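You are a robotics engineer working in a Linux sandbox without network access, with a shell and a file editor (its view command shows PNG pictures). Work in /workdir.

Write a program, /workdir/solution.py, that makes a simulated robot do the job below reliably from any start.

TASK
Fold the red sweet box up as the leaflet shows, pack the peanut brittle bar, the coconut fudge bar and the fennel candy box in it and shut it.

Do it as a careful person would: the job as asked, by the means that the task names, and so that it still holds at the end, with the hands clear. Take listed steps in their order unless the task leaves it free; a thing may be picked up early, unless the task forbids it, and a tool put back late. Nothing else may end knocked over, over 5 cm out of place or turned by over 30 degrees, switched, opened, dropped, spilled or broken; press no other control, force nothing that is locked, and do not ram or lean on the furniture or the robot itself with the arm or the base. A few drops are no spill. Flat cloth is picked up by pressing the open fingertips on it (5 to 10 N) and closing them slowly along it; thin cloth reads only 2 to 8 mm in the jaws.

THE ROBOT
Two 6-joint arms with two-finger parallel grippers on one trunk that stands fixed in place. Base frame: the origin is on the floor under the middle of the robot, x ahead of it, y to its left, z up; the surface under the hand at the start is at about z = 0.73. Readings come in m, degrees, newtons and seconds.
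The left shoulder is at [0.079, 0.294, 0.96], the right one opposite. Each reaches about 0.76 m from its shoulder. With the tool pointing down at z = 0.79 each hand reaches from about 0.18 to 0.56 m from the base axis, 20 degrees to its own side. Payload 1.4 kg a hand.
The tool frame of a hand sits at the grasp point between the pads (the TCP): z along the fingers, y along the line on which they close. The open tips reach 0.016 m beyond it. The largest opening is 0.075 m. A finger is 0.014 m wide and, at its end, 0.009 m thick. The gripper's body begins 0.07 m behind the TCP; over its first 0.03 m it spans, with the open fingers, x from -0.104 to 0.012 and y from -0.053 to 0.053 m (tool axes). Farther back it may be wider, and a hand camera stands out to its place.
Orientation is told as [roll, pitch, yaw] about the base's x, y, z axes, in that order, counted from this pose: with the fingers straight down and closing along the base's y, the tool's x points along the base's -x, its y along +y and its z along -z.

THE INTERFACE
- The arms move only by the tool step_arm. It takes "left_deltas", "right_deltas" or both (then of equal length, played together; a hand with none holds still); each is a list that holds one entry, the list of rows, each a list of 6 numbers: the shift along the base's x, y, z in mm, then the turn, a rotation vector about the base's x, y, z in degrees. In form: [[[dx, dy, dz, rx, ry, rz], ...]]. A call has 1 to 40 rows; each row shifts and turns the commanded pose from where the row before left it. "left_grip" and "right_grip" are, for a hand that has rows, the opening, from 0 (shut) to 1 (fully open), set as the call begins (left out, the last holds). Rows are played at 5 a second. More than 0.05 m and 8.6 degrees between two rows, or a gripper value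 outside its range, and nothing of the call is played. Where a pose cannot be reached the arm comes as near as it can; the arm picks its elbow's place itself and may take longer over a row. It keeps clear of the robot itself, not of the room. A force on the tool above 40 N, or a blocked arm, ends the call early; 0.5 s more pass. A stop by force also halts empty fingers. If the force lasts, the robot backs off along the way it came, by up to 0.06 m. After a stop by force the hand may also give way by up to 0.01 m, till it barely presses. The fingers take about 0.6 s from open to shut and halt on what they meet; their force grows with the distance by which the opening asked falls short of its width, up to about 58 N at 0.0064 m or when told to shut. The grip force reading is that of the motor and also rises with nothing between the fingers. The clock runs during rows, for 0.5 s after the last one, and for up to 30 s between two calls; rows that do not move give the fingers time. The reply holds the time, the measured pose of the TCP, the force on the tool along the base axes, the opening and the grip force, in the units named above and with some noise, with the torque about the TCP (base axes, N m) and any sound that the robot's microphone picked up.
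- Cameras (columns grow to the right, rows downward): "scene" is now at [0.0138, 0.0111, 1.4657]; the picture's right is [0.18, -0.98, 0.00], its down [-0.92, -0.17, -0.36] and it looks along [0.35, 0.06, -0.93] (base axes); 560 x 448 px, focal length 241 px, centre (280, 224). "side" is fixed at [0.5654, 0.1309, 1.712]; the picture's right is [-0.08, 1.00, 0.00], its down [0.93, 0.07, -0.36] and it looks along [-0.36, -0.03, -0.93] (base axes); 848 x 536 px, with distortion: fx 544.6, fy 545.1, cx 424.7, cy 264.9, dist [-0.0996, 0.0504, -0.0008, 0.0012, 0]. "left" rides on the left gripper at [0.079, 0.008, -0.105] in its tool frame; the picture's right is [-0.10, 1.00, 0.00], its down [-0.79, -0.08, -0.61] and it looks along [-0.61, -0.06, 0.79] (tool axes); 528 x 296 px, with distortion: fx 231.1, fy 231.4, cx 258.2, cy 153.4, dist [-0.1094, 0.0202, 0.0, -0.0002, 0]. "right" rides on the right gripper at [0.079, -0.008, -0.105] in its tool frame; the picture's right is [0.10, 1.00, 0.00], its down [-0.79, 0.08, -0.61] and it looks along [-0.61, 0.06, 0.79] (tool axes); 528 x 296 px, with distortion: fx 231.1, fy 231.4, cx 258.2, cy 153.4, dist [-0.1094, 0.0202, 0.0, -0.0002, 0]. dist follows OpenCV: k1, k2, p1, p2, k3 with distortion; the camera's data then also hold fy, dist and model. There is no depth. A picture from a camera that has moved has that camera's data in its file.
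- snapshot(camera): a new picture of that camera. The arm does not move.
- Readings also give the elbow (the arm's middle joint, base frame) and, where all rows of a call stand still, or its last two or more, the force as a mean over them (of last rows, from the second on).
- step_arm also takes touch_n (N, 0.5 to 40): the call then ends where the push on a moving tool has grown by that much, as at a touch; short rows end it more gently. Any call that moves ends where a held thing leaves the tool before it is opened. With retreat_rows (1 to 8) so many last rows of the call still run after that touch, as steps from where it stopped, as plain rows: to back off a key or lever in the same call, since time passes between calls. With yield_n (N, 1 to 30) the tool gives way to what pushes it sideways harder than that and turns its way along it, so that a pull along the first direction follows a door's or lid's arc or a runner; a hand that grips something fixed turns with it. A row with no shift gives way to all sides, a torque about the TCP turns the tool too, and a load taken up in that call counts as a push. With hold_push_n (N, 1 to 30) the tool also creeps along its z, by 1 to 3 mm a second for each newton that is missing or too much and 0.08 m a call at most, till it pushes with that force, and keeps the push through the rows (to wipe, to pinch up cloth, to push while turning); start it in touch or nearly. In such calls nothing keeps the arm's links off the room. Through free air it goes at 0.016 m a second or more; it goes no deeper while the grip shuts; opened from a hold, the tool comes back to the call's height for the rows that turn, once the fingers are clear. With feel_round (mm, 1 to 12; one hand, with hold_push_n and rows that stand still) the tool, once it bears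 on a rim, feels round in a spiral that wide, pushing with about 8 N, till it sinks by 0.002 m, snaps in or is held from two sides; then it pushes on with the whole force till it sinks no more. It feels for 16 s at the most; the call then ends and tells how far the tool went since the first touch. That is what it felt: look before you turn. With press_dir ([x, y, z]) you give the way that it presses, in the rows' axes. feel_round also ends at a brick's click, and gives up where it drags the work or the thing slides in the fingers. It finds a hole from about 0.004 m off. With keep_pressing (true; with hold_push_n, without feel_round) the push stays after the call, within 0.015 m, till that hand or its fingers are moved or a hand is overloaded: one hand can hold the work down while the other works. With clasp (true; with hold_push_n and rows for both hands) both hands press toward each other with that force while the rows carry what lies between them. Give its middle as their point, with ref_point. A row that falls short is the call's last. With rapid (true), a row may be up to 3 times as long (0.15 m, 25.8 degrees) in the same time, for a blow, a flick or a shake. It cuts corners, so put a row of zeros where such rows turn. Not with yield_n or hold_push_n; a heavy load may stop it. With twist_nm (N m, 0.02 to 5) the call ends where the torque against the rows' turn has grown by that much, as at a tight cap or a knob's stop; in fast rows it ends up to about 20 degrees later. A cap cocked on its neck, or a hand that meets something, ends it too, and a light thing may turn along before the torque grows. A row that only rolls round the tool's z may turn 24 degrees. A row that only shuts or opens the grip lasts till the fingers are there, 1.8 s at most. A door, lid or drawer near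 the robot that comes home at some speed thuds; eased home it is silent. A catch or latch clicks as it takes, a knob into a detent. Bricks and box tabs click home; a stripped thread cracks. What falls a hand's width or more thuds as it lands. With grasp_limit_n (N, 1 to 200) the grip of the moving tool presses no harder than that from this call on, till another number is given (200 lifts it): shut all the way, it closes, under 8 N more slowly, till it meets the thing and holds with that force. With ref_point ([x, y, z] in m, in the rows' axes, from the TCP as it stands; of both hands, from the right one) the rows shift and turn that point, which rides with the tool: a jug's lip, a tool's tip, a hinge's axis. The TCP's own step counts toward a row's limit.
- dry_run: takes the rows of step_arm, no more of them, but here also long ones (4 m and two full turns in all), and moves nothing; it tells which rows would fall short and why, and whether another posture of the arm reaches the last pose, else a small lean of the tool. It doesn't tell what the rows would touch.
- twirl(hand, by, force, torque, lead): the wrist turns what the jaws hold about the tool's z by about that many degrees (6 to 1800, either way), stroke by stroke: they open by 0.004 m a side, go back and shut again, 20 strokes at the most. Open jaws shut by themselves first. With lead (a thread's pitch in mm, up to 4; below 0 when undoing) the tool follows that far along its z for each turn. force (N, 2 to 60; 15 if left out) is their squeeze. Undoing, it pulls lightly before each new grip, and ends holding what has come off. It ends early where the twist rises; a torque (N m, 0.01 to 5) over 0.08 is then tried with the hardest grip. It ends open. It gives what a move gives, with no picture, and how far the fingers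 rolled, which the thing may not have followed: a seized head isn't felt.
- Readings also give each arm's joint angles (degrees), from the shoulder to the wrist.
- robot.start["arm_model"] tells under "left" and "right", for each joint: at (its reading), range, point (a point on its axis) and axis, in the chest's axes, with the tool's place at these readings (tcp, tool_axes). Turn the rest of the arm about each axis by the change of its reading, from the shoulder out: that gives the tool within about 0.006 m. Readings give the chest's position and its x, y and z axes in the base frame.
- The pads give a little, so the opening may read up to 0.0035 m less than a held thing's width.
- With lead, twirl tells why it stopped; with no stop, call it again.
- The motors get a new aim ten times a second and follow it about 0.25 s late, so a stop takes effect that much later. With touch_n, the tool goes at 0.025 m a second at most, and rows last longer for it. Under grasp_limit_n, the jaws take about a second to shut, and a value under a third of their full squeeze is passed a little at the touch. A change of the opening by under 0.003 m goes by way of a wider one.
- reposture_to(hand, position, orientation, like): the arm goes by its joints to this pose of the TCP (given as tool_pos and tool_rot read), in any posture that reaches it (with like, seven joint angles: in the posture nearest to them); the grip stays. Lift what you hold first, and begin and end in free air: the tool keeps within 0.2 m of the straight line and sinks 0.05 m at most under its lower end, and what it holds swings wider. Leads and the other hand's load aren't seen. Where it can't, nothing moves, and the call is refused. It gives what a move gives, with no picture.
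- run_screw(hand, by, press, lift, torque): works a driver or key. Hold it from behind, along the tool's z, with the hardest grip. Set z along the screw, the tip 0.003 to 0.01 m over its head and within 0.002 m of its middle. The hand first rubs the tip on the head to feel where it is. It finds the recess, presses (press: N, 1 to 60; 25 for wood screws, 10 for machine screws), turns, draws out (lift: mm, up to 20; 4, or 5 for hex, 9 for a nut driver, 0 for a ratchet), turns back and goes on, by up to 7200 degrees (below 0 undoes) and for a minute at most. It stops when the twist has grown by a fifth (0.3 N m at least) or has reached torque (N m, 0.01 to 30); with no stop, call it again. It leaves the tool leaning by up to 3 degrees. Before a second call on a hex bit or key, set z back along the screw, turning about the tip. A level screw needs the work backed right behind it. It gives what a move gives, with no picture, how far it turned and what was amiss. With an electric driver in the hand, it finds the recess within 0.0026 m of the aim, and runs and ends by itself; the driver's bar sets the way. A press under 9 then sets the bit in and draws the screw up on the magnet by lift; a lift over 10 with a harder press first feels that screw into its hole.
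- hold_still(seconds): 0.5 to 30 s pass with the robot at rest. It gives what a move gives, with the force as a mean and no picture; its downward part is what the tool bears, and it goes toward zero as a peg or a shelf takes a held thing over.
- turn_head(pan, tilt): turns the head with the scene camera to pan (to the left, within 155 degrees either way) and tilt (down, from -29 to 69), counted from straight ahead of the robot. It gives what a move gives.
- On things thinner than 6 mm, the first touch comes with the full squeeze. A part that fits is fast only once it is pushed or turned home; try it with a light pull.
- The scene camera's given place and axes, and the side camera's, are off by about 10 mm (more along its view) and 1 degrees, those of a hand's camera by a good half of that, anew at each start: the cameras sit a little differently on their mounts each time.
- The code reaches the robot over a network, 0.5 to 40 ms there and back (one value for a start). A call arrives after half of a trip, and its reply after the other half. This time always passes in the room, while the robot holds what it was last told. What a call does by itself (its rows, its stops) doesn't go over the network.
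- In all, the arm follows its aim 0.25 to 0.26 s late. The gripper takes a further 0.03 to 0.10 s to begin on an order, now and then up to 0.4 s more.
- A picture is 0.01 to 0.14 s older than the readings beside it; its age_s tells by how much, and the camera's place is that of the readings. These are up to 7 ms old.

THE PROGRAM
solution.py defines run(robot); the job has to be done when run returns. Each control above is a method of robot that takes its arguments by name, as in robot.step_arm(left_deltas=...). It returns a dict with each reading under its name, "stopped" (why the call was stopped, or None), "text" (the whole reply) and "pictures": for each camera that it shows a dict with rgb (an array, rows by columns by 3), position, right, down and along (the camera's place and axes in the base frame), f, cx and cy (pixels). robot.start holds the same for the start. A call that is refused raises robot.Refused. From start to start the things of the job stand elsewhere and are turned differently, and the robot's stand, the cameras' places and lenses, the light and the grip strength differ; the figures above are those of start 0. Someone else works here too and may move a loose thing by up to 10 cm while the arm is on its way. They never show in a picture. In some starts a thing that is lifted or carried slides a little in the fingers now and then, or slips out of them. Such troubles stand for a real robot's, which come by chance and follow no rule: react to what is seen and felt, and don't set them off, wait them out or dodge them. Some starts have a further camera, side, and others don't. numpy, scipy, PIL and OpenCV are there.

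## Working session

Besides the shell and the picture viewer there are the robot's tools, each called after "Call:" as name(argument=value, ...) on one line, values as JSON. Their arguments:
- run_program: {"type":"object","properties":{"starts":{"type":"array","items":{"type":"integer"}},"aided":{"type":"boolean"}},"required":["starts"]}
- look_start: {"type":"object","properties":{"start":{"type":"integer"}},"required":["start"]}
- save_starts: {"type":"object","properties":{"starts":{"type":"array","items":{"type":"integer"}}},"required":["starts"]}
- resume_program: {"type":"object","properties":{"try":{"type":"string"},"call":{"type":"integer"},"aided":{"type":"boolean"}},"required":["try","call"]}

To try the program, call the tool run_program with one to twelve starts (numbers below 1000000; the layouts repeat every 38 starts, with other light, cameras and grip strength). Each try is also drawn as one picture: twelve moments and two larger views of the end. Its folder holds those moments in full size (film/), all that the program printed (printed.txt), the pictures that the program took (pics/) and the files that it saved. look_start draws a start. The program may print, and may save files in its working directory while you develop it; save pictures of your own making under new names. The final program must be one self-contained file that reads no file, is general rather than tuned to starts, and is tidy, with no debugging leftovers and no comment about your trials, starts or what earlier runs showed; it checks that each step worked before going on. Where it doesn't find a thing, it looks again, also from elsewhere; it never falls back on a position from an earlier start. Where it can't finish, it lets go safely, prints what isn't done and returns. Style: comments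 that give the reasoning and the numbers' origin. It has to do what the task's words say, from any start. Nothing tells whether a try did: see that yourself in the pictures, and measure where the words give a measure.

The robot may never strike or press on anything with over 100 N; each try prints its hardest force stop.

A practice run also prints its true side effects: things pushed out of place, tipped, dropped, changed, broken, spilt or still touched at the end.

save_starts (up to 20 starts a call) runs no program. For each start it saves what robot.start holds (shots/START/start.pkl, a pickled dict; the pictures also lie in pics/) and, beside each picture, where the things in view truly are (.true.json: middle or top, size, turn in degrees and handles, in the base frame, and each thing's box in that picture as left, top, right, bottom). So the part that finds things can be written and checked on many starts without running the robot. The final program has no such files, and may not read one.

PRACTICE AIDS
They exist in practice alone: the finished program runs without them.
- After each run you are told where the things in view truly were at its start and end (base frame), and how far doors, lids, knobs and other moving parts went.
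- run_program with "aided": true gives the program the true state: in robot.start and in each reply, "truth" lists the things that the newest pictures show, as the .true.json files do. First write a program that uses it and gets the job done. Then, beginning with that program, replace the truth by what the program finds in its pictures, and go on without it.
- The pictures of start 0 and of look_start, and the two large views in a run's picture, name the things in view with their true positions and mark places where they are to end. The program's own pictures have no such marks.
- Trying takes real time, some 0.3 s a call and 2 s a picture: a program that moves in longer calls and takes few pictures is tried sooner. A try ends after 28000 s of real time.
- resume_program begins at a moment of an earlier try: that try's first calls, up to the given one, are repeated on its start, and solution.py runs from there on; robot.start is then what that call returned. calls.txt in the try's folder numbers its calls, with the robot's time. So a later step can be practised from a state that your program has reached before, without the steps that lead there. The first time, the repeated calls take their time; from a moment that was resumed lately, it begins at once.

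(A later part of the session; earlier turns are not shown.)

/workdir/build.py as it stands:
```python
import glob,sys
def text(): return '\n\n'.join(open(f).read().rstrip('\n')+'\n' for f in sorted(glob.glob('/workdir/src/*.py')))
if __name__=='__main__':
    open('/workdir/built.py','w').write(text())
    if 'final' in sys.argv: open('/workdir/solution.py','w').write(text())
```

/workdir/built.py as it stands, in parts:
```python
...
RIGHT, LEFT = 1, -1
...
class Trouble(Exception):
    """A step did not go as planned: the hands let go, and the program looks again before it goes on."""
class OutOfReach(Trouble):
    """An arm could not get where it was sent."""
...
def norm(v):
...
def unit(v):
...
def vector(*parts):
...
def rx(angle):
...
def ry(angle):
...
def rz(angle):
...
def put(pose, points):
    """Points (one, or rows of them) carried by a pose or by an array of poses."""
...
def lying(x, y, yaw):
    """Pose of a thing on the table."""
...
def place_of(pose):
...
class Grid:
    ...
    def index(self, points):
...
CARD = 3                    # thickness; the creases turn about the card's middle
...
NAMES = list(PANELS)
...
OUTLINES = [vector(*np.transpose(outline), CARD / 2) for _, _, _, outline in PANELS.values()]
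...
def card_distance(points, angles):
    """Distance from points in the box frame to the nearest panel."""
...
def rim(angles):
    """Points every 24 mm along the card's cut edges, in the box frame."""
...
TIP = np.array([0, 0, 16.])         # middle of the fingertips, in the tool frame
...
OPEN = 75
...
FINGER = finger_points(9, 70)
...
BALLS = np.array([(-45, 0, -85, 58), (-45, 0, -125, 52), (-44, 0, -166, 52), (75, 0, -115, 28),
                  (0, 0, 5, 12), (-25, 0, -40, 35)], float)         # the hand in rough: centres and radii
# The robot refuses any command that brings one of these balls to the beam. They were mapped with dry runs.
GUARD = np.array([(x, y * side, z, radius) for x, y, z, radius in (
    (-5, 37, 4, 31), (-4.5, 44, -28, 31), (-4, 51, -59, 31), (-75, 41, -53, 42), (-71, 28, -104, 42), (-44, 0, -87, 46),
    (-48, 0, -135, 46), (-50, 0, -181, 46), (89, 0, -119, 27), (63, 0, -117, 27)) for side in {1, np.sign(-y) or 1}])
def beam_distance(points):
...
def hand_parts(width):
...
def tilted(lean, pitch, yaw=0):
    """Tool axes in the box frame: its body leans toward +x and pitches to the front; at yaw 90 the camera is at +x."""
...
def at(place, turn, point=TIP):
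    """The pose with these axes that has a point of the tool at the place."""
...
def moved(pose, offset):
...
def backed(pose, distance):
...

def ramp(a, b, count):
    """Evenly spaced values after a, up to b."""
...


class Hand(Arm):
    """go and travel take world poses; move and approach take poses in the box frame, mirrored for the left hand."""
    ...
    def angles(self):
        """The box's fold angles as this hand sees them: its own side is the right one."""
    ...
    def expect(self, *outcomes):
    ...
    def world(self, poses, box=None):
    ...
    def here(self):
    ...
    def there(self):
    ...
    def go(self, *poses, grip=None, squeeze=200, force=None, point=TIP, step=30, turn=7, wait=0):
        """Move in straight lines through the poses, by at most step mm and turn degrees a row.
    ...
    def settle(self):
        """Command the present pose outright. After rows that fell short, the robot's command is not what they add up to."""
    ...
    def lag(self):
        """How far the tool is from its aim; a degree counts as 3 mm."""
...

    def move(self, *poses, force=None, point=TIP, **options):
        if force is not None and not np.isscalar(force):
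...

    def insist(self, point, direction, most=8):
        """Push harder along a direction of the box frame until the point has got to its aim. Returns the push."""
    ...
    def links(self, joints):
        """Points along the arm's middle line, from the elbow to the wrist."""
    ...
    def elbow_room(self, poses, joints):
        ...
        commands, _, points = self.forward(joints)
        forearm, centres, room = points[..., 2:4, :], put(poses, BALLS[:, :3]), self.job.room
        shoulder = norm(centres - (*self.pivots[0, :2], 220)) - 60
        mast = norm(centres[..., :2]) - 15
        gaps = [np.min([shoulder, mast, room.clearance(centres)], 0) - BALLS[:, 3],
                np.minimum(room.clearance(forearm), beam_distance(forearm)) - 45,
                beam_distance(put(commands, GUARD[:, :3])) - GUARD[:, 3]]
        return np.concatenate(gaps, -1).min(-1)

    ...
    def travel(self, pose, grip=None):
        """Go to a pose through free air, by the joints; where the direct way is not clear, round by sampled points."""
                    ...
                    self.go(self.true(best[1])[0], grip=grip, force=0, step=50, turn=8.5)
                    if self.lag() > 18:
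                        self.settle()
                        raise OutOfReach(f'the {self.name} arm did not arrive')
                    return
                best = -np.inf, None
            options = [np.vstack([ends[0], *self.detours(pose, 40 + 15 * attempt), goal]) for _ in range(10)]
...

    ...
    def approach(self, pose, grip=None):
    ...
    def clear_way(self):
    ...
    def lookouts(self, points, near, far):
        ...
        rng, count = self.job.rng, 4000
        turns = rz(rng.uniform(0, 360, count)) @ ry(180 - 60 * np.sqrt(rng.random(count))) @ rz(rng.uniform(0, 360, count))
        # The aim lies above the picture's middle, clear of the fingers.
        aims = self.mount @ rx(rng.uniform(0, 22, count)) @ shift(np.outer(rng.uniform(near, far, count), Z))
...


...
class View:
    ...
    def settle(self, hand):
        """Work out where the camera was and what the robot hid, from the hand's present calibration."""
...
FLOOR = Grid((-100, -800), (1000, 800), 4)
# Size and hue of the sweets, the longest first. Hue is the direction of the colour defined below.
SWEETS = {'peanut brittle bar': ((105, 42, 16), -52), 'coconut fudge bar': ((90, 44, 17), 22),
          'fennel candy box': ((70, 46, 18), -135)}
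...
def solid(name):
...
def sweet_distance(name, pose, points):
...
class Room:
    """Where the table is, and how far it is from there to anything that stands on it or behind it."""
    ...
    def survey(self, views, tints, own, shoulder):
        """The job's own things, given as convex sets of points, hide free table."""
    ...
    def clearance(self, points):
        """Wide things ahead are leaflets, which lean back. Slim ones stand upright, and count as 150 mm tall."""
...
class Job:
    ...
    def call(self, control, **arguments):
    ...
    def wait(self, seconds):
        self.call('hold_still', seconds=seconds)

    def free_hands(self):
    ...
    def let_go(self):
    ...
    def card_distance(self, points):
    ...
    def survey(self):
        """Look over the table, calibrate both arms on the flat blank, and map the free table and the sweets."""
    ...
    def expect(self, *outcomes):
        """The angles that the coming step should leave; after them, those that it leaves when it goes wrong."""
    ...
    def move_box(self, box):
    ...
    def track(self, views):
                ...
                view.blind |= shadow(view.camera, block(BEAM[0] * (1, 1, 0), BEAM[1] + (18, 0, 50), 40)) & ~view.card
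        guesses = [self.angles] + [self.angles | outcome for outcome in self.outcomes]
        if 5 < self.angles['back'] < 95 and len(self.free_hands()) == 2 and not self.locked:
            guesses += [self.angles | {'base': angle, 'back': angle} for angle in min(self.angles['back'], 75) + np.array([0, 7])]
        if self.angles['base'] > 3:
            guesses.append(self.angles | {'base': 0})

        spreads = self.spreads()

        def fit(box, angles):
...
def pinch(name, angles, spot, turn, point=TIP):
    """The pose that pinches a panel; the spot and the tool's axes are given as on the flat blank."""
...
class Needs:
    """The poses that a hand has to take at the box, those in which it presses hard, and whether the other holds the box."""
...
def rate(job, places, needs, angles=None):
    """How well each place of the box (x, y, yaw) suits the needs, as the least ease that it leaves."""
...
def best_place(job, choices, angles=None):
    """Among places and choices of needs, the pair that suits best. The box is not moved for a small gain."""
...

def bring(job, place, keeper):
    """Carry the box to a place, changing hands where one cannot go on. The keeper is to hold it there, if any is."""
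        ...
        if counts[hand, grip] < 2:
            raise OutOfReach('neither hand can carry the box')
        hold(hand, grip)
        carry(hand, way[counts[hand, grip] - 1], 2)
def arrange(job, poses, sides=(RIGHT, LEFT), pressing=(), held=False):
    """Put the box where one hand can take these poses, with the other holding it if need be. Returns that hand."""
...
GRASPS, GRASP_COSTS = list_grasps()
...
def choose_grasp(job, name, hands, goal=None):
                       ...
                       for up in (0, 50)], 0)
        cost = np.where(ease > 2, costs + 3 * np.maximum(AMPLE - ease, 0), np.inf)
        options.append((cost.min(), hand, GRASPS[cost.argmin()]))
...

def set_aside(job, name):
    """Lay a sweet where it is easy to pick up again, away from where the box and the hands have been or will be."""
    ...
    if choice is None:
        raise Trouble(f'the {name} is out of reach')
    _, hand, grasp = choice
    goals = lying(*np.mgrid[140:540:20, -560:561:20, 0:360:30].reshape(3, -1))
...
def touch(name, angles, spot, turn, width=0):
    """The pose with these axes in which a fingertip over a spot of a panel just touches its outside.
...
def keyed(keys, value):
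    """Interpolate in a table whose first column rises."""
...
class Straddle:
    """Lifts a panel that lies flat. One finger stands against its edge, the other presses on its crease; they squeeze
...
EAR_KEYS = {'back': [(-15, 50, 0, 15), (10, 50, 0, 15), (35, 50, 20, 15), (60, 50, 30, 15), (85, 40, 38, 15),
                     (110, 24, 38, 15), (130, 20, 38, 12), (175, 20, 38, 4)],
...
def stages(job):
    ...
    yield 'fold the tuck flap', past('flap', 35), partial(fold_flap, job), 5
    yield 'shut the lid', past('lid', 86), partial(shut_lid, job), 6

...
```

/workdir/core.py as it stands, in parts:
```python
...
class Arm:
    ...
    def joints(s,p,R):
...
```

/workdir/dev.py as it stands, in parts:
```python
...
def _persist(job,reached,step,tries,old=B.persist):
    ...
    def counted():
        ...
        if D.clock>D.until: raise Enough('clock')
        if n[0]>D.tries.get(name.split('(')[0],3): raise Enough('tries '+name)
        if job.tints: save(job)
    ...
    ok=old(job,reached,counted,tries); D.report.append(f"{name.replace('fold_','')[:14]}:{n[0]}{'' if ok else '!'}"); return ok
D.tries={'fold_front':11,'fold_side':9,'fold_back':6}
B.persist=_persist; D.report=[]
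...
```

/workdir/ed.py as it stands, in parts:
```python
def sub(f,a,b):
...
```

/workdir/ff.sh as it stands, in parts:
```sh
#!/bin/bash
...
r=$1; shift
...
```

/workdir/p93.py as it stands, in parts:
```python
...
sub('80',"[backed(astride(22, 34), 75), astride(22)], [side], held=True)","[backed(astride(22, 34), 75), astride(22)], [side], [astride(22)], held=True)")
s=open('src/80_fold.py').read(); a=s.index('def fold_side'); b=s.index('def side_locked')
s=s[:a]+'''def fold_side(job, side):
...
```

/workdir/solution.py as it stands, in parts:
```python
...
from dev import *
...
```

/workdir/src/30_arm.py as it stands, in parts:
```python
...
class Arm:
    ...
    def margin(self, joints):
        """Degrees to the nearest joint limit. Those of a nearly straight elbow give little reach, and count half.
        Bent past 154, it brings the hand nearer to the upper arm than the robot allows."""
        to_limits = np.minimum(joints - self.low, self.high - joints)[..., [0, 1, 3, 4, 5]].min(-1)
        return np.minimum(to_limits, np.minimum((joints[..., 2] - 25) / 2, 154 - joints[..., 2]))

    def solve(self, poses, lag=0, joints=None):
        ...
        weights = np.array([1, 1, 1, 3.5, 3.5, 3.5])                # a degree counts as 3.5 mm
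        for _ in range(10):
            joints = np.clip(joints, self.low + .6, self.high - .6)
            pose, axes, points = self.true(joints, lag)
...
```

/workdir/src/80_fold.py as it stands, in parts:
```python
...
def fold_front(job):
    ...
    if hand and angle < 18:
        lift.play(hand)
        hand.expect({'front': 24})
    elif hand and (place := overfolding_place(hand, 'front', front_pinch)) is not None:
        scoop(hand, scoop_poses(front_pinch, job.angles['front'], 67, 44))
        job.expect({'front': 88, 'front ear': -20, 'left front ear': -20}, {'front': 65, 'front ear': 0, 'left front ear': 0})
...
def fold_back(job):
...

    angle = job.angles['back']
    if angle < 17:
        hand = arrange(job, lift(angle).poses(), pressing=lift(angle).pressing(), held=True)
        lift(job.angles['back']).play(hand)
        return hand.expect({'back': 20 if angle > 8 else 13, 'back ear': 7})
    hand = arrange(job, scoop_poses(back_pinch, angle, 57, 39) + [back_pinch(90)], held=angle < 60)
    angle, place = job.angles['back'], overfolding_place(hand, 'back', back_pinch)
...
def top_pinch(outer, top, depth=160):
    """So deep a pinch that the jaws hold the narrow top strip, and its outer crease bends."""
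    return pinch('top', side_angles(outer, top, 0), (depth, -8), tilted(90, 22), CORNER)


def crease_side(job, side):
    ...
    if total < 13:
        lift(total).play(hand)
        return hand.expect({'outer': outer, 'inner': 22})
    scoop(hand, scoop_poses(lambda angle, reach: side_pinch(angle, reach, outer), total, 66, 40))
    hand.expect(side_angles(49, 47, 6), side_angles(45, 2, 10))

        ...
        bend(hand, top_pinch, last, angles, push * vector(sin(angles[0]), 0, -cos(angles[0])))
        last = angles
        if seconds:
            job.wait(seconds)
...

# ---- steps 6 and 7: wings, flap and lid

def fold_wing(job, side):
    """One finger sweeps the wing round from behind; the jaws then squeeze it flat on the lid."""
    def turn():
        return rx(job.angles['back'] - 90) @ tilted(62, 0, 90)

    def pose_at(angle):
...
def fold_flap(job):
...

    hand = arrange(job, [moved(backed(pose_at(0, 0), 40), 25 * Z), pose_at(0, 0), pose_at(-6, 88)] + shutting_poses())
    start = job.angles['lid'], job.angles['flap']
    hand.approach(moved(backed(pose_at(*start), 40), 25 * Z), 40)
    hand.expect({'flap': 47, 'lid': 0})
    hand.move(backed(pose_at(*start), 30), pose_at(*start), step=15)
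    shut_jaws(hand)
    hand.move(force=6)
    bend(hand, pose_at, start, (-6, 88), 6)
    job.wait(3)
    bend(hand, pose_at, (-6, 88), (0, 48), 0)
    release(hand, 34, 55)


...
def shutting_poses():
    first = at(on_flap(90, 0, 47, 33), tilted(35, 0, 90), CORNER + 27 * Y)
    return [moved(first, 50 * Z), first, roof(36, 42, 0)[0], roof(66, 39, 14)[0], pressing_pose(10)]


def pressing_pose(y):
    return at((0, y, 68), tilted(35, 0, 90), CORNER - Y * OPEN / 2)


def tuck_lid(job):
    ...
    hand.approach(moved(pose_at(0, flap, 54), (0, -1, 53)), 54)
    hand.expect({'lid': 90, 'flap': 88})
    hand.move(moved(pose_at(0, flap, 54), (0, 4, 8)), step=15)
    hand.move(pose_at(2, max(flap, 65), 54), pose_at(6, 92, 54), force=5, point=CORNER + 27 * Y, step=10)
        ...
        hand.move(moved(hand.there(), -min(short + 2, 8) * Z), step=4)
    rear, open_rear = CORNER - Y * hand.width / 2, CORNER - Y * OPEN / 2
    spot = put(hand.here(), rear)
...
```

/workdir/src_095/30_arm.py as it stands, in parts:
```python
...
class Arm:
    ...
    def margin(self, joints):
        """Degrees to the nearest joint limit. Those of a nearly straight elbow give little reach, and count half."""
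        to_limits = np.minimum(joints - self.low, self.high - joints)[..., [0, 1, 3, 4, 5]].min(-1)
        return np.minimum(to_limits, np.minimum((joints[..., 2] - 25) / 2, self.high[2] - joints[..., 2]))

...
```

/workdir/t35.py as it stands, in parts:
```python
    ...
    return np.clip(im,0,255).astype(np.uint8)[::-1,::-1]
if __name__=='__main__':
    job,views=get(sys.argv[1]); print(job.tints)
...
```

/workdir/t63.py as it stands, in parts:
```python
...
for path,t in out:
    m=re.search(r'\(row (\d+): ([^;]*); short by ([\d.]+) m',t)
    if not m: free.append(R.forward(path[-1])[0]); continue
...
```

```bash
cd /workdir; export OMP_NUM_THREADS=1; cat > e.py <<'EOF'
from ed import sub
# ---- arrival check, stops while waiting
sub('40','''                    if self.lag() > 18:
                        self.settle()
                        raise OutOfReach(f'the {self.name} arm did not arrive')
                    return
''','''                    return self.check_arrival(18)
''')
sub('40','''    def move(self, *poses, force=None, point=TIP, **options):''','''    def check_arrival(self, most):
        if self.lag() > most:
            self.settle()
            raise OutOfReach(f'the {self.name} arm did not arrive')

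    def move(self, *poses, force=None, point=TIP, **options):''')
sub('60','''        self.call('hold_still', seconds=seconds)
''','''        stopped = self.call('hold_still', seconds=seconds).get('stopped')
        if stopped:
            for hand in self.hands.values():
                hand.reset()
            raise Trouble(stopped)
''')
# ---- tracker
sub('60','''        for _ in range(10):
            if misfits % 2: ''','''        for _ in range(10 if len(self.free_hands()) == 2 else 7):       # a box that is held may look better once let go
            if misfits == 2:                                # any panel may have been knocked
                self.outcomes.append({name: self.angles[name] for name in NAMES[1:]})
            if misfits % 2: ''')
sub('60','''        guesses = [self.angles] + [self.angles | outcome for outcome in self.outcomes]
        if 5 < self.angles['back'] < 95 and len(self.free_hands()) == 2 and not self.locked:
            guesses += [self.angles | {'base': angle, 'back': angle} for angle in min(self.angles['back'], 75) + np.array([0, 7])]
        if self.angles['base'] > 3:
            guesses.append(self.angles | {'base': 0})

''','''        guesses = [self.angles] + [self.angles | outcome for outcome in self.outcomes]
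        if len(self.free_hands()) == 2 and not self.locked:         # the box may have rocked back onto its lid
            guesses += [guess | {'base': angle, 'back': angle} for guess in guesses if 5 < guess['back'] < 95
                        for angle in min(guess['back'], 75) + np.array([0, 7])]
        if self.angles['base'] > 3:
            guesses.append(self.angles | {'base': 0})
        guesses = [guess for i, guess in enumerate(guesses) if guess not in guesses[:i]]
''')
sub('80','''        lift.play(hand)
        hand.expect({'front': 24})
''','''        hand.expect({'front': 24})
        lift.play(hand)
''')
sub('80','''        lift(job.angles['back']).play(hand)
        return hand.expect({'back': 20 if angle > 8 else 13, 'back ear': 7})
''','''        angle = job.angles['back']
        hand.expect({'back': 20 if angle > 8 else 13, 'back ear': 7})
        return lift(angle).play(hand)
''')
sub('80','''        lift(total).play(hand)
        return hand.expect({'outer': outer, 'inner': 22})
''','''        hand.expect({'outer': outer, 'inner': 22})
        return lift(total).play(hand)
''')
# ---- side crease
sub('80','''    """So deep a pinch that the jaws hold the narrow top strip, and its outer crease bends."""
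    return pinch('top', side_angles(outer, top, 0), (depth, -8), tilted(90, 22), CORNER)''','''    """So deep a pinch that the jaws hold the narrow top strip, and its outer crease bends.
    It is toward the front, or the gripper's body would catch the lid's wing."""
    return pinch('top', side_angles(outer, top, 0), (depth, -22), tilted(90, 22), CORNER)''')
sub('80','''        last = angles
        if seconds:''','''        hand.check_arrival(24)
        last = angles
        if seconds:''')
# ---- lid
sub('80','''    hand = arrange(job, [moved(backed(pose_at(0, 0), 40), 25 * Z), pose_at(0, 0), pose_at(-6, 88)] + shutting_poses())
    start = job.angles['lid'], job.angles['flap']
    hand.approach(moved(backed(pose_at(*start), 40), 25 * Z), 40)
    hand.expect({'flap': 47, 'lid': 0})
    hand.move(backed(pose_at(*start), 30), pose_at(*start), step=15)
    shut_jaws(hand)
    hand.move(force=6)
    bend(hand, pose_at, start, (-6, 88), 6)
    job.wait(3)
    bend(hand, pose_at, (-6, 88), (0, 48), 0)
    release(hand, 34, 55)
''','''    # A lid that stands ajar is bent back as well, for only an upright one can be tucked in.
    ajar, start = job.angles['lid'] > AJAR, (job.angles['lid'], job.angles['flap'])
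    end, rest = ((-start[0] / 2 - 6, 88), (0, start[1])) if ajar else ((-6, 88), (0, 48))
    poses = [moved(backed(pose_at(*start), 40), 25 * Z), pose_at(*start), pose_at(*end)]
    hand = arrange(job, poses if ajar else poses + shutting_poses())
    start = job.angles['lid'], job.angles['flap']
    hand.approach(moved(backed(pose_at(*start), 40), 25 * Z), 40)
    hand.expect({'lid': rest[0], 'flap': rest[1]})
    hand.move(backed(pose_at(*start), 30), pose_at(*start), step=15)
    shut_jaws(hand)
    hand.move(force=0 if ajar else 6)
    bend(hand, pose_at, start, end, vector(0, 2, -1) if ajar else 6)
    job.wait(6 if ajar else 3)
    bend(hand, pose_at, end, rest, 0)
    release(hand, 34, 55)
''')
sub('80','''# ---- steps 6 and 7: wings, flap and lid

''','''# ---- steps 6 and 7: wings, flap and lid

AJAR, TUCKED = 18, 62       # angles of the lid: past the second, the flap's tip is below the rim of the front wall
SHUT, UNTUCKED = {'lid': 90, 'flap': 88}, [{'lid': 35, 'flap': 66}, {'lid': 48, 'flap': 66}]


''')
sub('80','''roof(66, 39, 14)[0], pressing_pose(10)]


def pressing_pose(y):
    return at((0, y, 68), tilted(35, 0, 90), CORNER - Y * OPEN / 2)
''','''roof(66, 39, 14)[0], PRESSING]


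REAR = CORNER - Y * OPEN / 2
PRESSING = at((0, 15, 68), tilted(35, 0, 90), REAR)         # the rear one of the open fingers on the shut lid
''')
sub('80','''    hand.expect({'lid': 90, 'flap': 88})
    hand.move(moved(pose_at(0, flap, 54), (0, 4, 8)), step=15)''','''    hand.expect(SHUT, *UNTUCKED)
    hand.move(moved(pose_at(0, flap, 54), (0, 4, 8)), step=15)''')
s=open('src/80_fold.py').read(); i=s.index("    rear, open_rear = CORNER")
s=s[:i]+'''    # The front finger lets go only when the rear one has the lid down at 70 degrees or so. That takes 8 N.
    rear = CORNER - Y * hand.width / 2
    spot = vector(0, min(put(hand.here(), rear)[1], 22), 79)
    hand.move(at(spot, rx(4) @ tilted(35, 0, 90), rear), force=vector(0, -1, -8), point=rear, step=3)
    hand.insist(rear, -Z, 13)
    hand.move(at(spot, tilted(35, 0, 90), REAR), grip=OPEN, step=4)
    press_home(hand)


def press_home(hand):
    hand.move(PRESSING, force=7, point=REAR, step=5)
    hand.insist(REAR, -Z, 12)
    if put(hand.here(), REAR)[2] < 76:
        hand.job.wait(8)
    else:                                                   # the flap stands on the front wall
        hand.expect(*UNTUCKED)
    hand.move(moved(hand.here(), 2 * Z), force=0)
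    hand.move(moved(hand.there(), (0, -5, 70)), step=15)


def shut_lid(job):
    if job.angles['lid'] < TUCKED:
        return fold_flap(job) if job.angles['lid'] > AJAR else tuck_lid(job)
    hand = arrange(job, [PRESSING, moved(PRESSING, 60 * Z)])
    hand.approach(moved(PRESSING, 60 * Z), OPEN)
    hand.expect(SHUT, *UNTUCKED)
    press_home(hand)
'''
open('src/80_fold.py','w').write(s)
sub('90',"partial(shut_lid, job), 6","partial(shut_lid, job), 8")
# ---- dragging what cannot be gripped
sub('70','''def bring(job, place, keeper):''','''def drag(job, ways, force):
    """Draw the shut fingertips along one of some short ways, given by their ends. The hand leans as it must."""
    job.let_go()
    turns = random_turns(job.rng, 1500)
    ways = ways[job.rng.integers(len(ways), size=len(turns))]
    poses = at(ways - Z * put(turns, FINGER * (1, -1, 1) - TIP)[:, None, :, 2:].min(-2), turns[:, None])
    points = put(poses[:, 0], np.vstack(hand_parts(0))[::3])
    gaps = [np.where(points[..., 2] > 15, job.card_distance(points), 15)]
    gaps += [sweet_distance(name, pose, points) for name, pose in job.sweets.items()]
    options = []
    for hand in job.hands.values():
        ease = np.minimum(np.minimum(hand.ease(poses), hand.ease(backed(poses, 35))).min(1), np.min(gaps, (0, 2)) - 1)
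        scores = np.minimum(ease, 8) - 8 * turns[:, 2, 2]
        options += [(scores[i], hand, poses[i]) for i in np.flatnonzero(ease > 1)]
    if not options:
        raise Trouble('no fingertip can get at what is to be moved')
    _, hand, (first, last) = max(options, key=lambda option: option[0])
    hand.clear_way()
    hand.travel(backed(first, 35), 0)
    job.fresh = False
    hand.go(backed(first, 3), step=10)
    hand.go(first, force=force)
    hand.go(last, step=10)
    hand.go(backed(hand.pose(), 4), force=0)
    hand.go(backed(hand.aim, 35), step=12)


def tow(job, place):
    """Where no hand can get at the front wall, a fingertip on the box's floor drags it some way toward a place."""
    way = unit((place - place_of(job.box)) * (1, 1, 0))
    spots = put(job.box, vector([-50, 0, 50], [[-20], [10], [35]], CARD).reshape(-1, 3))
    drag(job, np.stack([spots, spots + 70 * way], 1), 3)
    job.move_box(moved(job.box, 35 * way))
    raise Trouble('the box had to be towed')


def bring(job, place, keeper):''')
sub('70','''            raise OutOfReach('neither hand can carry the box')
''','''            tow(job, place)
''')
sub('40','''def ramp(a, b, count):''','''def random_turns(rng, count):
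    """Tool axes with the fingers within 60 degrees of straight down."""
    return rz(rng.uniform(0, 360, count)) @ ry(180 - 60 * np.sqrt(rng.random(count))) @ rz(rng.uniform(0, 360, count))


def ramp(a, b, count):''')
sub('40','''        turns = rz(rng.uniform(0, 360, count)) @ ry(180 - 60 * np.sqrt(rng.random(count))) @ rz(rng.uniform(0, 360, count))
''','''        turns = random_turns(rng, count)
''')
sub('75','''        cost = np.where(ease > 2, costs''','''        # Each time that an arm has failed to reach, more room is asked for.
        cost = np.where(ease > min(2 + 1.5 * len(job.awkward), 7), costs''')
sub('75','''def set_aside(job, name):''','''def draw_out(job, name):
    """Push a sweet that no hand can grasp toward the middle of the table, square to one of its sides."""
    pose = job.sweets[name]
    sides = np.array([X, Y, -X, -Y])
    starts, directions = put(pose, 3 * Z - sides * (np.array(SWEETS[name][0]) / 2 + 20)), sides @ pose[:3, :3].T
    useful = directions @ unit(vector(380, 0, 0) - pose[:3, 3]) > .2
    drag(job, np.stack([starts, starts + 70 * directions], 1)[useful], 0)


def set_aside(job, name):''')
sub('75','''        raise Trouble(f'the {name} is out of reach')
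''','''        return draw_out(job, name)
''')
sub('dev.py',"D.tries={'fold_front':11,'fold_side':9,'fold_back':6}","D.tries={'fold_front':20,'fold_side':12,'fold_back':8,'pack':6,'shut_lid':6}")
sub('dev.py',"split('(')[0],3)","split('(')[0],5)")
EOF
python3 e.py; python3 build.py; cat t69.py | head -30; grep -E "crease_side|bend" runs/095_start1/log.txt | sed -E 's/ +/ /g; s/\| box.*//' | tail -12
```

```text
import re,glob,numpy as np,collections,sys
R=collections.defaultdict(list)
for f in glob.glob(f'runs/{sys.argv[1]}_start*/log.txt'):
    stage=''
    for l in open(f):
        if 'STAGE' in l: stage=l.split()[3].split('(')[0]
        m=re.match(r'(\d+) \d+s (\w+):(\d+) [rl] .*?err\[(.*?)\]\[(.*?)\] F\[(.*?)\]',l)
        if m:
            e=np.array((m.group(4)+' '+m.group(5)).split(),float); R[m.group(2),stage if m.group(2)=='bend' else '',round(np.linalg.norm(np.array(m.group(6).split(),float))) if m.group(2)=='bend' else ''].append((np.linalg.norm(e*(1,1,1,3,3,3)),f.split('_')[1].split('/')[0][5:]+':'+m.group(1)))
for k,v in sorted(R.items()):
    v.sort(); a=np.array([x[0] for x in v]); print(*k,len(v),np.percentile(a,[50,90]).round(),' '.join(f'{x[0]:.0f}@{x[1]}' for x in v[-3:] if x[0]>16))
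788 1667s crease_side:2127 r [153 -1 92] err[ 1 -1 -3][-1 0 0] F[0. 0. 0.] w30.1 top=21 inner=19 
789 1669s crease_side:2128 r [140 -4 50] err[ 0 -1 -2][-1 0 0] F[0. 0. 0.] w30.1 outer=31 
790 1670s crease_side:2129 r [143 -4 48] err[ 3 -1 -4][-1 0 -1] F[0. 0. 0.] w10.0 top=14 inner=10 
792 1674s bend:1452 r [149 -3 39] err[ 2 -1 -3][-1 0 0] F[ 2.3 -0. -3.3] w3.8 outer=25 top=43 
793 1677s bend:1452 r [153 -1 15] err[-3 2 -1][0 2 0] F[ 1. -0. -5.9] w2.5 outer=8 top=96 base=0 
795 1686s bend:1452 r [129 -3 58] err[ 4 -1 -4][ 0 -1 -1] F[0. 0. 0.] w2.1 outer=54 top=50 inner=2 
796 1688s bend:1452 r [100 -4 69] err[ 9 -1 -1][-1 -2 0] F[-2. -0. -0.] w2.1 outer=81 top=27 wing=141 
798 1697s bend:1452 r [125 -3 60] err[-5 0 1][0 1 0] F[0. 0. 0.] w2.1 outer=56 top=46 
799 1698s crease_side:2137 r [131 -1 61] err[1 1 2][0 0 0] F[0. 0. 0.] w34.0 outer=42 inner=8 
800 1700s crease_side:2138 r [181 -32 142] err[1 1 2][0 0 0] F[0. 0. 0.] w34.1 back=84 top=48 inner=10 wing=83 
848 1894s bend:1452 l [ 49 -58 46] err[-1 1 1][0 0 0] F[ 0. 0. -2.] w2.4 
896 2015s bend:1452 l [ 51 -61 44] err[ 1 -2 -1][-1 0 0] F[ 0. 0. -2.] w2.4 
```

```bash
cd /workdir; export OMP_NUM_THREADS=1; python3 t69.py 095 | grep -E "bend fold_side"; ./ff.sh 095 0 3 7 34 22 4
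```

```text
bend fold_side 0 68 [5. 8.] 28@1:722 32@1:725
bend fold_side 1 19 [8. 9.] 23@1:785
bend fold_side 2 43 [6. 9.] 18@22:646 53@1:723
bend fold_side 4 19 [6. 8.] 
bend fold_side 6 19 [ 7. 11.] 47@1:720
Still running in the background as job /tmp/bash_jobs.1000/fe130850ad47 (pid 5938).
```

```bash
cat /tmp/bash_jobs.1000/fe130850ad47/stdout | cut -c1-1500
```

```text
bend fold_side 0 68 [5. 8.] 28@1:722 32@1:725
bend fold_side 1 19 [8. 9.] 23@1:785
bend fold_side 2 43 [6. 9.] 18@22:646 53@1:723
bend fold_side 4 19 [6. 8.] 
bend fold_side 6 19 [ 7. 11.] 47@1:720
== 0
 shoved to [ 227 -124 -9]; shoved to [ 227 -124 -9]; shoved to [ 229 -142 -29]; moved coconut [280 400 180]; shoved to [ 229 -142 -29]; shoved to [ 294 -152 -56]; shoved to [ 360 -213 -70]; shoved to [ 375 -180 -77];[ 375 -180 -77] right [12];raise the front wall;[ 345 -140 6] left [12];[ 300 -100 -18] right [8];[ 345 -120 24] right [12];raise the back wall;[390 -20 6] right [11]; moved fennel [ 400 360 -120];back ears;[389 -20 6 ] right [12];front ears;[ 315 -180 0] left [1];back ears;[ 360 -160 0] left [12];front ears;[ 375 -120 -6] left [9];[ 374 -119 -5] left [9];[ 360 -120 6] left [12];[ 390 -120 -6] left [12];lock the side walls;[ 420 -100 -6] right [12];[419 -99 -5] right [12];[419 -99 -5] right [11];lock the side walls;[375 -40 -6] left [12];[374 -40 -6] left [12];[374 -40 -6] left [12];[374 -40 -6] left [12];[374 -40 -6] left [12];[374 -40 -6] left [12];[374 -40 -6] left [12];[374 -40 -6] left [12];pack the peanut False sim 1056 pics 82 cpu 54;
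== 3
 shoved to [ 402 -192 -22]; shoved to [ 421 -198 -30];[ 360 -160 -48] right [12];raise the front wall;[ 345 -140 6] left [12];[ 300 -100 -18] right [7];[ 345 -140 24] right [12];raise the back wall;[420 -60 0] right [12]; moved fennel [340 460 0];back ears;[419 -60 -0 ] right [12];front ears;[ 345 -160 0] left [9];back ears;[ 344 -159 -0] left [6];front ears;[ 390 -120 -6] left [12];[ 389 -119 -5] left [12];[ 390 -120 0] left [12];[ 390 -120 -6] left [12];lock the side walls;[435 -40 -6] right [11];[434 -39 -5] right [11];[434 -39 -5] right [12];lock the side walls;[405 -20 -6] left [12]; moved peanut [400 -19 -96];pack the peanut;[404 -20 -6] left [10]; moved coconut [400 -19 -96];pack the coconut;[404 -20 -6] left [7]; moved fennel [400 -19 -96];pack the fennel;[404 -20 -6] right [12];lid's wings;[375 -20 -6] left [12];lid's wings;[374 -20 -6] right [6];fold the tuck flap;[374 -20 -6] right [12];shut the lid;
== 7
 shoved to [ 340 -179 -28]; shoved to [ 417 -200 -53];[ 405 -180 -60] right [12];raise the front wall;[ 345 -140 6] left [11];[ 315 -120 -24] right [6];[ 315 -120 30] right [12];raise the back wall;[390 -40 6] right [10]; moved fennel [300 380 180];back ears;[389 -40 6 ] right [12];front ears;[ 315 -180 0] left [4];back ears;[ 360 -160 0] left [12];front ears;[ 390 -120 -6] left [12];[ 389 -119 -5] left [12];[ 375 -120 6] left [12];[ 390 -120 -6] left [12];lock the side walls;[ 420 -100 -6] right [12];[419 -99 -5] right [12];[419 -99 -5] right [8];lock the side walls;[375 -40 -6] left [12]; moved peanut [370 -39 -96];pack the peanut;[374 -40 -6] left [12]; moved coconut [370 -39 83];pack the coconut;[374 -40 -6] left [10]; moved fennel [370 -39 83];pack the fennel;[374 -40 -6] right [12];lid's wings;[360 -40 0] left [12];lid's wings;[359 -39 -0] left [9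];fold the tuck flap;[359 -39 -0] right [12];shut the lid;
== 34
 moved coconut [460 80 150]; shoved to [ 366 -248 -39]; shoved to [ 357 -141 -65]; shoved to [ 376 -161 -72];[ 376 -161 -72] right [12];raise the front wall;[ 285 -160 6] left [-5];[ 330 -200 -36] right [5];[ 330 -200 18] right [11];raise the back wall;[ 465 -220 -18] right [8];back ears;[ 464 -220 -18 ] right [12];front ears;[ 405 -180 0] left [11];back ears;[ 404 -180 -0] left [11];front ears;[ 405 -140 -6] left [12];[ 404 -139 -5] left [12];[ 405 -140 6] left [12];[ 420 -140 0] left [12];lock the side walls;[ 419 -140 0] right [12];[ 419 -140 0] right [12];[ 419 -140 0] right [12];lock the side walls;[360 -80 -36] left [12]; moved peanut [356 -77 53];pack the peanut;[359 -80 -36] left [8]; moved coconut [ 356 -77 -126];pack the coconut;[405 -20 -42] left [11]; moved fennel [520 140 120];[404 -20 -41] left [11]; moved fennel [ 401 -17 -131];pack the fennel;[435 -40 -30] right [12];lid's wings;[ 390 -100 6] left [12];lid's wings;[ 390 -100 30] left [12];fold the tuck flap;[389 -99 30 ] left [12];shut the lid;
== 22
 moved peanut [320 560 150];[450 120 60] left [12]; moved fennel [ 400 480 -150];[450 120 60] left [12];raise the front wall;[465 120 30] left [12];[360 180 36] left [6]; moved fennel [440 480 120];[435 180 -6] left [12];raise the back wall;[375 220 6] right [3];back ears;[405 220 12] right [12];front ears;[495 100 18] left [11];back ears;[494 99 17] left [11];front ears;[494 99 17] left [9];[494 99 17] left [9];[480 100 24] left [12];[495 120 18] left [12];lock the side walls;[420 160 18] right [7];[419 160 18] right [6];[419 160 18] right [8];lock the side walls;[419 160 18] left [10]; moved peanut [416 158 -71];pack the peanut;[419 160 18] left [10]; moved coconut [416 158 108];pack the coconut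;[419 160 18] left [10]; moved fennel [416 158 -71];pack the fennel;[405 180 0] right [7];lid's wings;[420 180 30] left [12];lid's wings;[480 120 30] left [12];fold the tuck flap;[479 120 30] left [12];shut the lid;
== 4
 shoved to [ 401 -182 -26]; shoved to [ 438 -197 -30];[ 420 -180 -60] right [12];raise the front wall;[ 450 -180 0] right [12];[345 -80 -24] right [8];[ 420 -100 12] right [12];raise the back wall;[450 -80 -6] right [12];back ears;[449 -80 -6 ] right [10];front ears;[ 360 -160 0] left [12];back ears;[ 359 -159 -0] left [12]; moved coconut [460 440 180];front ears;[ 390 -140 -6] left [12];[ 389 -139 -5] left [12];[ 375 -140 0] left [12];[ 390 -140 -6] left [12];lock the side walls;[450 -40 -6] right [12];[449 -39 -5] right [12];[449 -39 -5] right [12];lock the side walls;[420 0 -6] left [12]; moved peanut [415 0 83];pack the peanut;[419 -0 -6] left [10]; moved coconut [415 0 83];pack the coconut;[419 -0 -6] left [7]; moved fennel [415 0 83];pack the fennel;[419 -0 -6] right [12];lid's wings;[405 0 0] left [12];lid's wings;[405 0 -12] right [12];fold the tuck flap;[404 0 -11] right [12];shut the lid;
```

```bash
cd /workdir; export OMP_NUM_THREADS=1; cat > t71.py <<'EOF'
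from dev import *
import t35
def job_of(d):
    job,views=t35.get(d); job.room=Room(); job.room.survey(views,job.tints,[put(job.box,o) for o in OUTLINES]+[put(p,solid(n)) for n,p in job.sweets.items()],job.hands[LEFT].pivots[0]); return job
def parts(h,pose):
    j=h.inverse(pose); c,_,p=h.forward(j); fo=p[2:4]; ce=put(pose,BALLS[:,:3]); r=h.job.room
    return dict(margin=h.margin(j),room=(r.clearance(ce)-BALLS[:,3]).min()/2,shoulder=(norm(ce-(*h.pivots[0,:2],220))-60-BALLS[:,3]).min()/2,fore=(r.clearance(fo)-45).min()/2,fbeam=(beam_distance(fo)-45).min()/2,guard=(beam_distance(put(c,GUARD[:,:3]))-GUARD[:,3]).min()/2),j
def show(job,place,needs,below=10):
    box=lying(*place)
    for i,(h,pose,f) in enumerate(needs.poses):
        w=h.world(pose,box); w=h.pressing(w,f) if f else w; d,j=parts(h,w); d={k:round(float(v)) for k,v in d.items() if v<below}
        if d: print('  ',i,h.name,f,d,j.round())
    print('  table',FLOOR.read(job.room.table,put(box,OUTLINES[0])).min()/2,'rim',job.room.clearance(put(box,rim(job.angles))).min()/3)
if __name__=='__main__':
    job=job_of('runs/095_start34'); job.angles['front']=88; job.box=lying(376,-161,-162)
    lift=Straddle((117,120),Y,rz(-10.7)@tilted(10,0,90),48)
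    for h in job.hands.values():
        n=Needs(h,lift.poses(),lift.pressing(),True); p,_=best_place(job,[n]); print(h.name,p+(0,0,90),rate(job,p[None],n)); show(job,p,n)
    p=vector(375,-280,-120); n=Needs(job.hands[RIGHT],lift.poses(),lift.pressing(),True); print(rate(job,p[None],n)); show(job,p,n)
    job=job_of('runs/095_start0'); job.angles|={'front':88,'back':75}; job.box=lying(390,-20,-84)
    pose_at=lambda a:touch('back ear',{'back':75,'back ear':a},(137,75),tilted(*keyed(EAR_KEYS['back'],a)))
    n=Needs(job.hands[LEFT],[moved(pose_at(-25),(45,0,35)),moved(pose_at(70),(60,0,30))]+[pose_at(a) for a in (-25,10,35,60,85,110,152)],(),True)
    p,_=best_place(job,[n]); print(p+(0,0,90),rate(job,p[None],n)); show(job,p,n)
EOF
python3 t71.py
```

```text
right [330. -80. -30.] [-5.45]
   2 right 0 {'margin': -2, 'guard': 7} [ 45.  26. 156. -30. 133. -21.]
   4 right 20 {'margin': -4, 'guard': -5} [ 45.  30. 158. -25. 122. -18.]
  table -2.828427 rim 1.8856180508931477
left [ 285. -160.    6.] [-5.66]
   4 left 20 {'guard': 1} [ 66.  51. 116.  -0. 121. -21.]
   5 right 0 {'margin': 0, 'guard': 0} [  -4.    8.  154.   30.   46. -105.]
   6 right 0 {'margin': -2, 'guard': -2} [  -5.    6.  156.   28.   45. -105.]
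   7 right 0 {'margin': -1, 'guard': 2} [ -15.   -0.  148.   51.   48. -119.]
  table -5.656854 rim 10.413666407267252
[-9.86]
   2 right 0 {'margin': -10} [-12.  32. 164. -65.  94. -68.]
   4 right 20 {'margin': -12, 'guard': 3} [-12.  37. 166. -47.  91. -65.]
   5 left 0 {'margin': 8} [ 51.  71.  42.  51.  48. -62.]
  table 54.037025 rim 1.3333333333333333
[ 315. -180.    0.] [1.07]
   0 left 0 {'room': 1} [25. 48. 98.  4. 49. 19.]
   1 left 0 {'margin': 6} [ 41.  25. 148. -51.  87.  42.]
   2 left 0 {'room': 5} [30. 56. 92. -3. 51. 25.]
   6 left 0 {'guard': 9} [ 56.  36. 133. -45. 105.  47.]
   7 left 0 {'guard': 7} [ 61.  37. 116. -16. 115.  44.]
   9 right 0 {'margin': 6} [  -7.   10.  148.   25.   47. -100.]
   10 right 0 {'margin': 4} [  -8.    9.  150.   23.   47. -101.]
   11 right 0 {'margin': 5} [ -17.    3.  143.   45.   48. -113.]
  table 58.0 rim 38.689648946126304
```

```bash
cd /workdir; export OMP_NUM_THREADS=1; python3 - <<'EOF'
from t63 import *
FQ=[]
for path,t in out:
    m=re.search(r'\(row (\d+): ([^;]*); short by ([\d.]+) m',t)
    k=len(path) if not m else int(m.group(1))-2
    FQ+=list(path[8:max(k,0)])
FQ=np.array(FQ); print(FQ.shape)
def g(P): return (beam_distance(put(P,GUARD[:,:3]))-GUARD[:,3]).min(-1)
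def upper(Q,part=1):
    P,_,p=R.forward(Q); c=put(P,GUARD[:,:3]); a,b=p[:,1:2],p[:,2:3]; t=np.clip(dot(c-a,b-a)/dot(b-a,b-a),0,part)
    d=norm(c-a-t[...,None]*(b-a))-GUARD[:,3]; return d.min(-1),d.argmin(-1),t[np.arange(len(t)),d.argmin(-1)]
def sh(Q):
    P,_,p=R.forward(Q); c=put(P,BALLS[:,:3]); return (np.minimum(norm(c-(*R.pivots[0,:2],220))-60,norm(c[...,:2])-15)-BALLS[:,3]).min(-1)
e=np.minimum(g(P),beam_distance(R.forward(Q)[2][:,2:4]).min(-1)-45); u=upper(Q); s=sh(Q)
for i in np.argsort(-e)[:16]: print(e[i].round(),Q[i].round(),u[0][i].round(),u[1][i],u[2][i].round(2),'sh',s[i].round())
uf=upper(FQ); print(np.percentile(uf[0],[0,.5,1,5,25]),np.percentile(sh(FQ),[0,.5,1,5]))
for i in np.argsort(uf[0])[:8]: print(FQ[i].round(),uf[0][i].round(),uf[1][i],uf[2][i].round(2))
print(FQ[np.argsort(-FQ[:,2])[:12]].round())
print(upper(np.array([[-12,37,166,-47,91,-65.]])))
EOF
```

```text
(6178, 6)
71.0 [  6. -60. 158.  22. 109.  -8.] 37.0 13 0.0 sh 2.0
69.0 [  8. -26. 140.  76.  64.  72.] 27.0 7 0.0 sh 24.0
68.0 [  5. -37. 151.  39.  86.  24.] 42.0 13 0.0 sh 2.0
64.0 [ 98.  -3. 117.  48. 124.   8.] 122.0 13 0.2 sh -32.0
44.0 [ 55.  -4. 145.  77. 139. -73.] 34.0 6 0.0 sh 21.0
40.0 [-37. -33. 154.  39.  58.  23.] 46.0 13 0.05 sh -1.0
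36.0 [ 30.  -3. 133.  84. 120.  95.] 33.0 3 0.0 sh 37.0
32.0 [-55. -23. 155.  69.  36.  55.] 27.0 9 0.0 sh 0.0
21.0 [  60.   48.  133.  -59.   73. -103.] 230.0 12 0.58 sh 161.0
18.0 [  51.   55.  139.  -54.  134. -106.] 227.0 13 0.59 sh 186.0
18.0 [ 22.  56. 157. -63. 144. -98.] 161.0 13 0.31 sh 131.0
15.0 [-14. -26. 156.  62.  46.  59.] 32.0 9 0.0 sh -0.0
14.0 [ 50.  17. 157. -38. 111. 100.] 157.0 12 0.13 sh 126.0
14.0 [ 46.  39. 168. -84.  97.  15.] 121.0 12 0.18 sh 91.0
12.0 [ -1.  43. 157. -35.  34.  60.] 130.0 13 0.01 sh 85.0
12.0 [ -9.  43. 163. -56.  36.  64.] 134.0 13 0.0 sh 87.0
[ 30.8  46.5  52.1  77.8 123.3] [-29.3   7.4  18.5  45.7]
[-53. -24. 155.  67.  36.  58.] 31.0 9 0.0
[  8. -25. 140.  76.  65.  71.] 32.0 7 0.0
[-52. -24. 155.  65.  35.  60.] 33.0 9 0.0
[  8. -24. 139.  76.  65.  71.] 35.0 7 0.0
[-51. -24. 155.  64.  35.  62.] 36.0 9 0.0
[-14. -25. 156.  60.  45.  60.] 36.0 9 0.0
[ 29.  -2. 133.  84. 120.  94.] 37.0 3 0.0
[  8. -23. 139.  75.  65.  71.] 37.0 7 0.0
[[ 40.  14. 171. -37. 114. -58.]
 [ 39.  15. 171. -37. 114. -59.]
 [ 38.  15. 170. -37. 113. -60.]
 [ 38.  15. 170. -37. 113. -60.]
 [ 37.  15. 169. -37. 113. -61.]
 [ 37.  16. 169. -37. 112. -61.]
 [ 36.  16. 168. -37. 112. -62.]
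 [ 35.  16. 168. -37. 112. -62.]
 [-38.  15. 168. -20.  43.  36.]
 [  9.  18. 168. -15. 126. -84.]
 [ 45.  39. 167. -83.  96.  15.]
 [-38.  16. 167. -20.  43.  37.]]
(array([124.7]), array([12]), array([0.1]))
```

```bash
cd /workdir; export OMP_NUM_THREADS=1; python3 - <<'EOF'
from t63 import *
FQ=[]
for path,t in out:
    m=re.search(r'\(row (\d+): ([^;]*); short by ([\d.]+) m',t)
    k=len(path) if not m else int(m.group(1))-2
    FQ+=list(path[8:max(k,0)])
FQ=np.array(FQ)
def g(P): return (beam_distance(put(P,GUARD[:,:3]))-GUARD[:,3]).min(-1)
def sh(Q):
    P,_,p=R.forward(Q); return (norm(put(P,GUARD[:,:3])-p[:,1:2])-GUARD[:,3]).min(-1)-40
e=np.minimum(g(P),sh(Q)); L=beam_distance(R.links(Q))
for i in np.argsort(-e)[:14]: print(e[i].round(),Q[i].round(),L[i].round(),R.links(Q[i])[4].round())
LF=beam_distance(R.links(FQ)); print(np.percentile(LF,[0,.2,1,3],axis=0))
EOF
```

```text
64.0 [ 98.  -3. 117.  48. 124.   8.] [376. 365. 355. 344. 333. 297. 262.] [ 25. -50. 450.]
39.0 [ 22.  56. 157. -63. 144. -98.] [293. 232. 171. 112.  63.  76.  94.] [ 206. -241.  139.]
32.0 [  51.   55.  139.  -54.  134. -106.] [271. 210. 151.  97.  63.  77.  93.] [ 209. -118.  128.]
21.0 [  60.   48.  133.  -59.   73. -103.] [291. 231. 171. 114.  67.  70.  81.] [196. -66. 162.]
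14.0 [ 50.  17. 157. -38. 111. 100.] [365. 306. 246. 188. 131. 111.  98.] [ 177. -158.  245.]
14.0 [ 46.  39. 168. -84.  97.  15.] [321. 259. 197. 135.  73.  58.  56.] [ 149. -208.  190.]
12.0 [ -1.  43. 157. -35.  34.  60.] [325. 265. 205. 148.  99.  94. 101.] [ 230. -302.  171.]
12.0 [ -9.  43. 163. -56.  36.  64.] [326. 263. 202. 141.  83.  82.  95.] [ 205. -322.  177.]
11.0 [ 46.  40. 159. -74.  88. 108.] [319. 257. 194. 132.  71.  66.  74.] [ 175. -181.  182.]
11.0 [ 40.  18. 130.  52. 126.  96.] [364. 320. 282. 250. 227. 193. 160.] [ 276. -117.  304.]
11.0 [ 50.  15. 136.  16. 118.  96.] [367. 320. 274. 232. 196. 165. 138.] [ 225. -101.  296.]
10.0 [ 22.  10. 156.  -4. 118.  56.] [373. 317. 262. 212. 170. 147. 130.] [ 230. -231.  266.]
10.0 [ -2.  -5. 161.  -5. 117.  30.] [376. 326. 276. 228. 189. 167. 151.] [ 213. -304.  294.]
9.0 [-46.  17. 150.  -8.  53.  13.] [365. 309. 253. 200. 154. 131. 115.] [ 206. -452.  256.]
[[185.4 154.1 122.2  96.8  66.   51.9  53.8]
 [188.6 155.9 131.  106.3  72.5  64.8  60.2]
 [229.6 203.2 171.9 131.1  82.   73.8  66.5]
 [252.8 220.4 184.3 142.1  94.9  86.   76.6]]
```

```bash
cd /workdir; export OMP_NUM_THREADS=1; cat > e.py <<'EOF'
from ed import sub
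sub('30','''count half.
        Bent past 154, it brings the hand nearer to the upper arm than the robot allows."""''','''count half."""''')
sub('30','154 - joints[..., 2]))','self.high[2] - joints[..., 2]))')
sub('40','''        forearm, centres, room = points[..., 2:4, :], put(poses, BALLS[:, :3]), self.job.room
        shoulder = norm(centres - (*self.pivots[0, :2], 220)) - 60
        mast = norm(centres[..., :2]) - 15
        gaps = [np.min([shoulder, mast, room.clearance(centres)], 0) - BALLS[:, 3],
                np.minimum(room.clearance(forearm), beam_distance(forearm)) - 45,
                beam_distance(put(commands, GUARD[:, :3])) - GUARD[:, 3]]
''','''        shoulder, forearm, room = points[..., 1:2, :], points[..., 2:4, :], self.job.room
        centres, guards = put(poses, BALLS[:, :3]), put(commands, GUARD[:, :3])
        mast = norm(centres[..., :2]) - 15
        gaps = [np.minimum(room.clearance(centres), mast) - BALLS[:, 3],
                np.minimum(room.clearance(forearm) - 45, beam_distance(forearm) - 65),
                np.minimum(beam_distance(guards), norm(guards - shoulder) - 40) - GUARD[:, 3]]
''')
sub('40','brings one of these balls to the beam. They','brings one of these balls to the beam or the shoulder. They')
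sub('t71.py',"(beam_distance(fo)-45)","(beam_distance(fo)-65)")
EOF
python3 e.py; python3 build.py; python3 t71.py; python3 t70.py; python3 - <<'EOF'
from t71 import *
job=job_of('runs/095_start0'); n='peanut brittle bar'; print(place_of(job.sweets[n]))
for h in job.hands.values():
    e=np.min([h.ease(moved(job.sweets[n]@GRASPS,u*Z)) for u in (0,50)],0); i=e.argmax(); print(h.name,e.max(),GRASP_COSTS[i],parts(h,job.sweets[n]@GRASPS[i]))
Hand.travel=lambda h,p,g=None:(print('travel',h.name,put(p,TIP),p[:3,2],h.ease(p)),setattr(h,'aim',p)); Hand.go=lambda h,p,**k:print('go',put(p,TIP),h.ease(p)); Hand.clear_way=lambda h:0
job.box=lying(400,-100,-90); job.awkward=[]
draw_out(job,n)
job=job_of('runs/095_start7'); job.box=lying(268,-128,-85); job.angles|={'front':90,'back':73}
try: tow(job,vector(330,-100,0))
except Trouble as t: print(t)
EOF
```

```text
right [ 330. -280.  -18.] [2.91]
   2 right 0 {'margin': 6} [-20.  32. 169. -69.  79. -81.]
   4 right 20 {'margin': 4, 'fbeam': 9, 'guard': 3} [-20.  37. 171. -51.  78. -78.]
  table 39.849716 rim 5.9628480275472
left [ 285. -160.    6.] [-5.66]
   4 left 20 {'fbeam': 4, 'guard': 1} [ 66.  51. 116.  -0. 121. -21.]
   5 right 0 {'guard': 0} [  -4.    8.  154.   30.   46. -105.]
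   6 right 0 {'guard': -2} [  -5.    6.  156.   28.   45. -105.]
   7 right 0 {'margin': -1, 'guard': 2} [ -15.   -0.  148.   51.   48. -119.]
  table -5.656854 rim 10.413666407267252
[1.33]
   4 right 20 {'margin': 9, 'guard': 3} [-12.  37. 166. -47.  91. -65.]
   5 left 0 {'margin': 8} [ 51.  71.  42.  51.  48. -62.]
  table 54.037025 rim 1.3333333333333333
[360. -40.  18.] [4.11]
   1 left 0 {'margin': 4, 'guard': 4} [ 24.  16. 171. -65.  87.  42.]
   2 left 0 {'room': 6} [  9.  43. 121. -17.  49.  21.]
  table 46.0 rim 32.0
0 | peanut [206. 163. -84.] 113 left lean 35 ease 4.5
31 | fennel [644.  14. -79.] 93 left lean 50 ease 6.2
[186.74 160.3   95.8 ]
right -6.830171527743431 115 ({'margin': np.float64(-6.830171527743431), 'room': np.float64(103.0), 'shoulder': np.float64(163.40641566201535), 'fore': np.float64(121.5), 'fbeam': np.float64(53.29570795661972), 'guard': np.float64(-0.6665903410632037)}, array([ 60.7 ,  53.88,  86.89,  33.58,  62.89, 124.83]))
left -0.7355530465615203 100 ({'margin': np.float64(44.35857528978488), 'room': np.float64(105.364990234375), 'shoulder': np.float64(40.2644629377652), 'fore': np.float64(119.72517395019531), 'fbeam': np.float64(59.377984512575225), 'guard': np.float64(-0.4971275067510703)}, array([ 43.48,  28.69, 130.64,  30.2 ,  82.72, -21.33]))
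travel left [195.48 238.18  36.85] [-0.46 -0.16 -0.87] 15.91011895813325
go [180.79 232.92   8.91] 12.015807458402207
go [179.42 232.42   6.29] 10.548085769145555
go [186.49 162.78   6.29] 12.814087623714219
go [267.23 -98.41 175.73] 7.548574039339158
go [211.55 243.93  67.4 ] 19.293693043687796
travel right [ 247.63 -131.02   38.28] [ 0.01  0.04 -1.  ] 17.247738126139893
go [ 248.04 -129.85    6.31] 17.456198762224677
go [ 248.08 -129.74    3.31] 16.937349860773477
go [ 311.87 -100.93    3.31] 42.960768790573375
go [ 289.01 -349.7   283.97] 20.187853294429132
go [ 247.19 -132.3    73.26] 20.39871389632463
the box had to be towed
```

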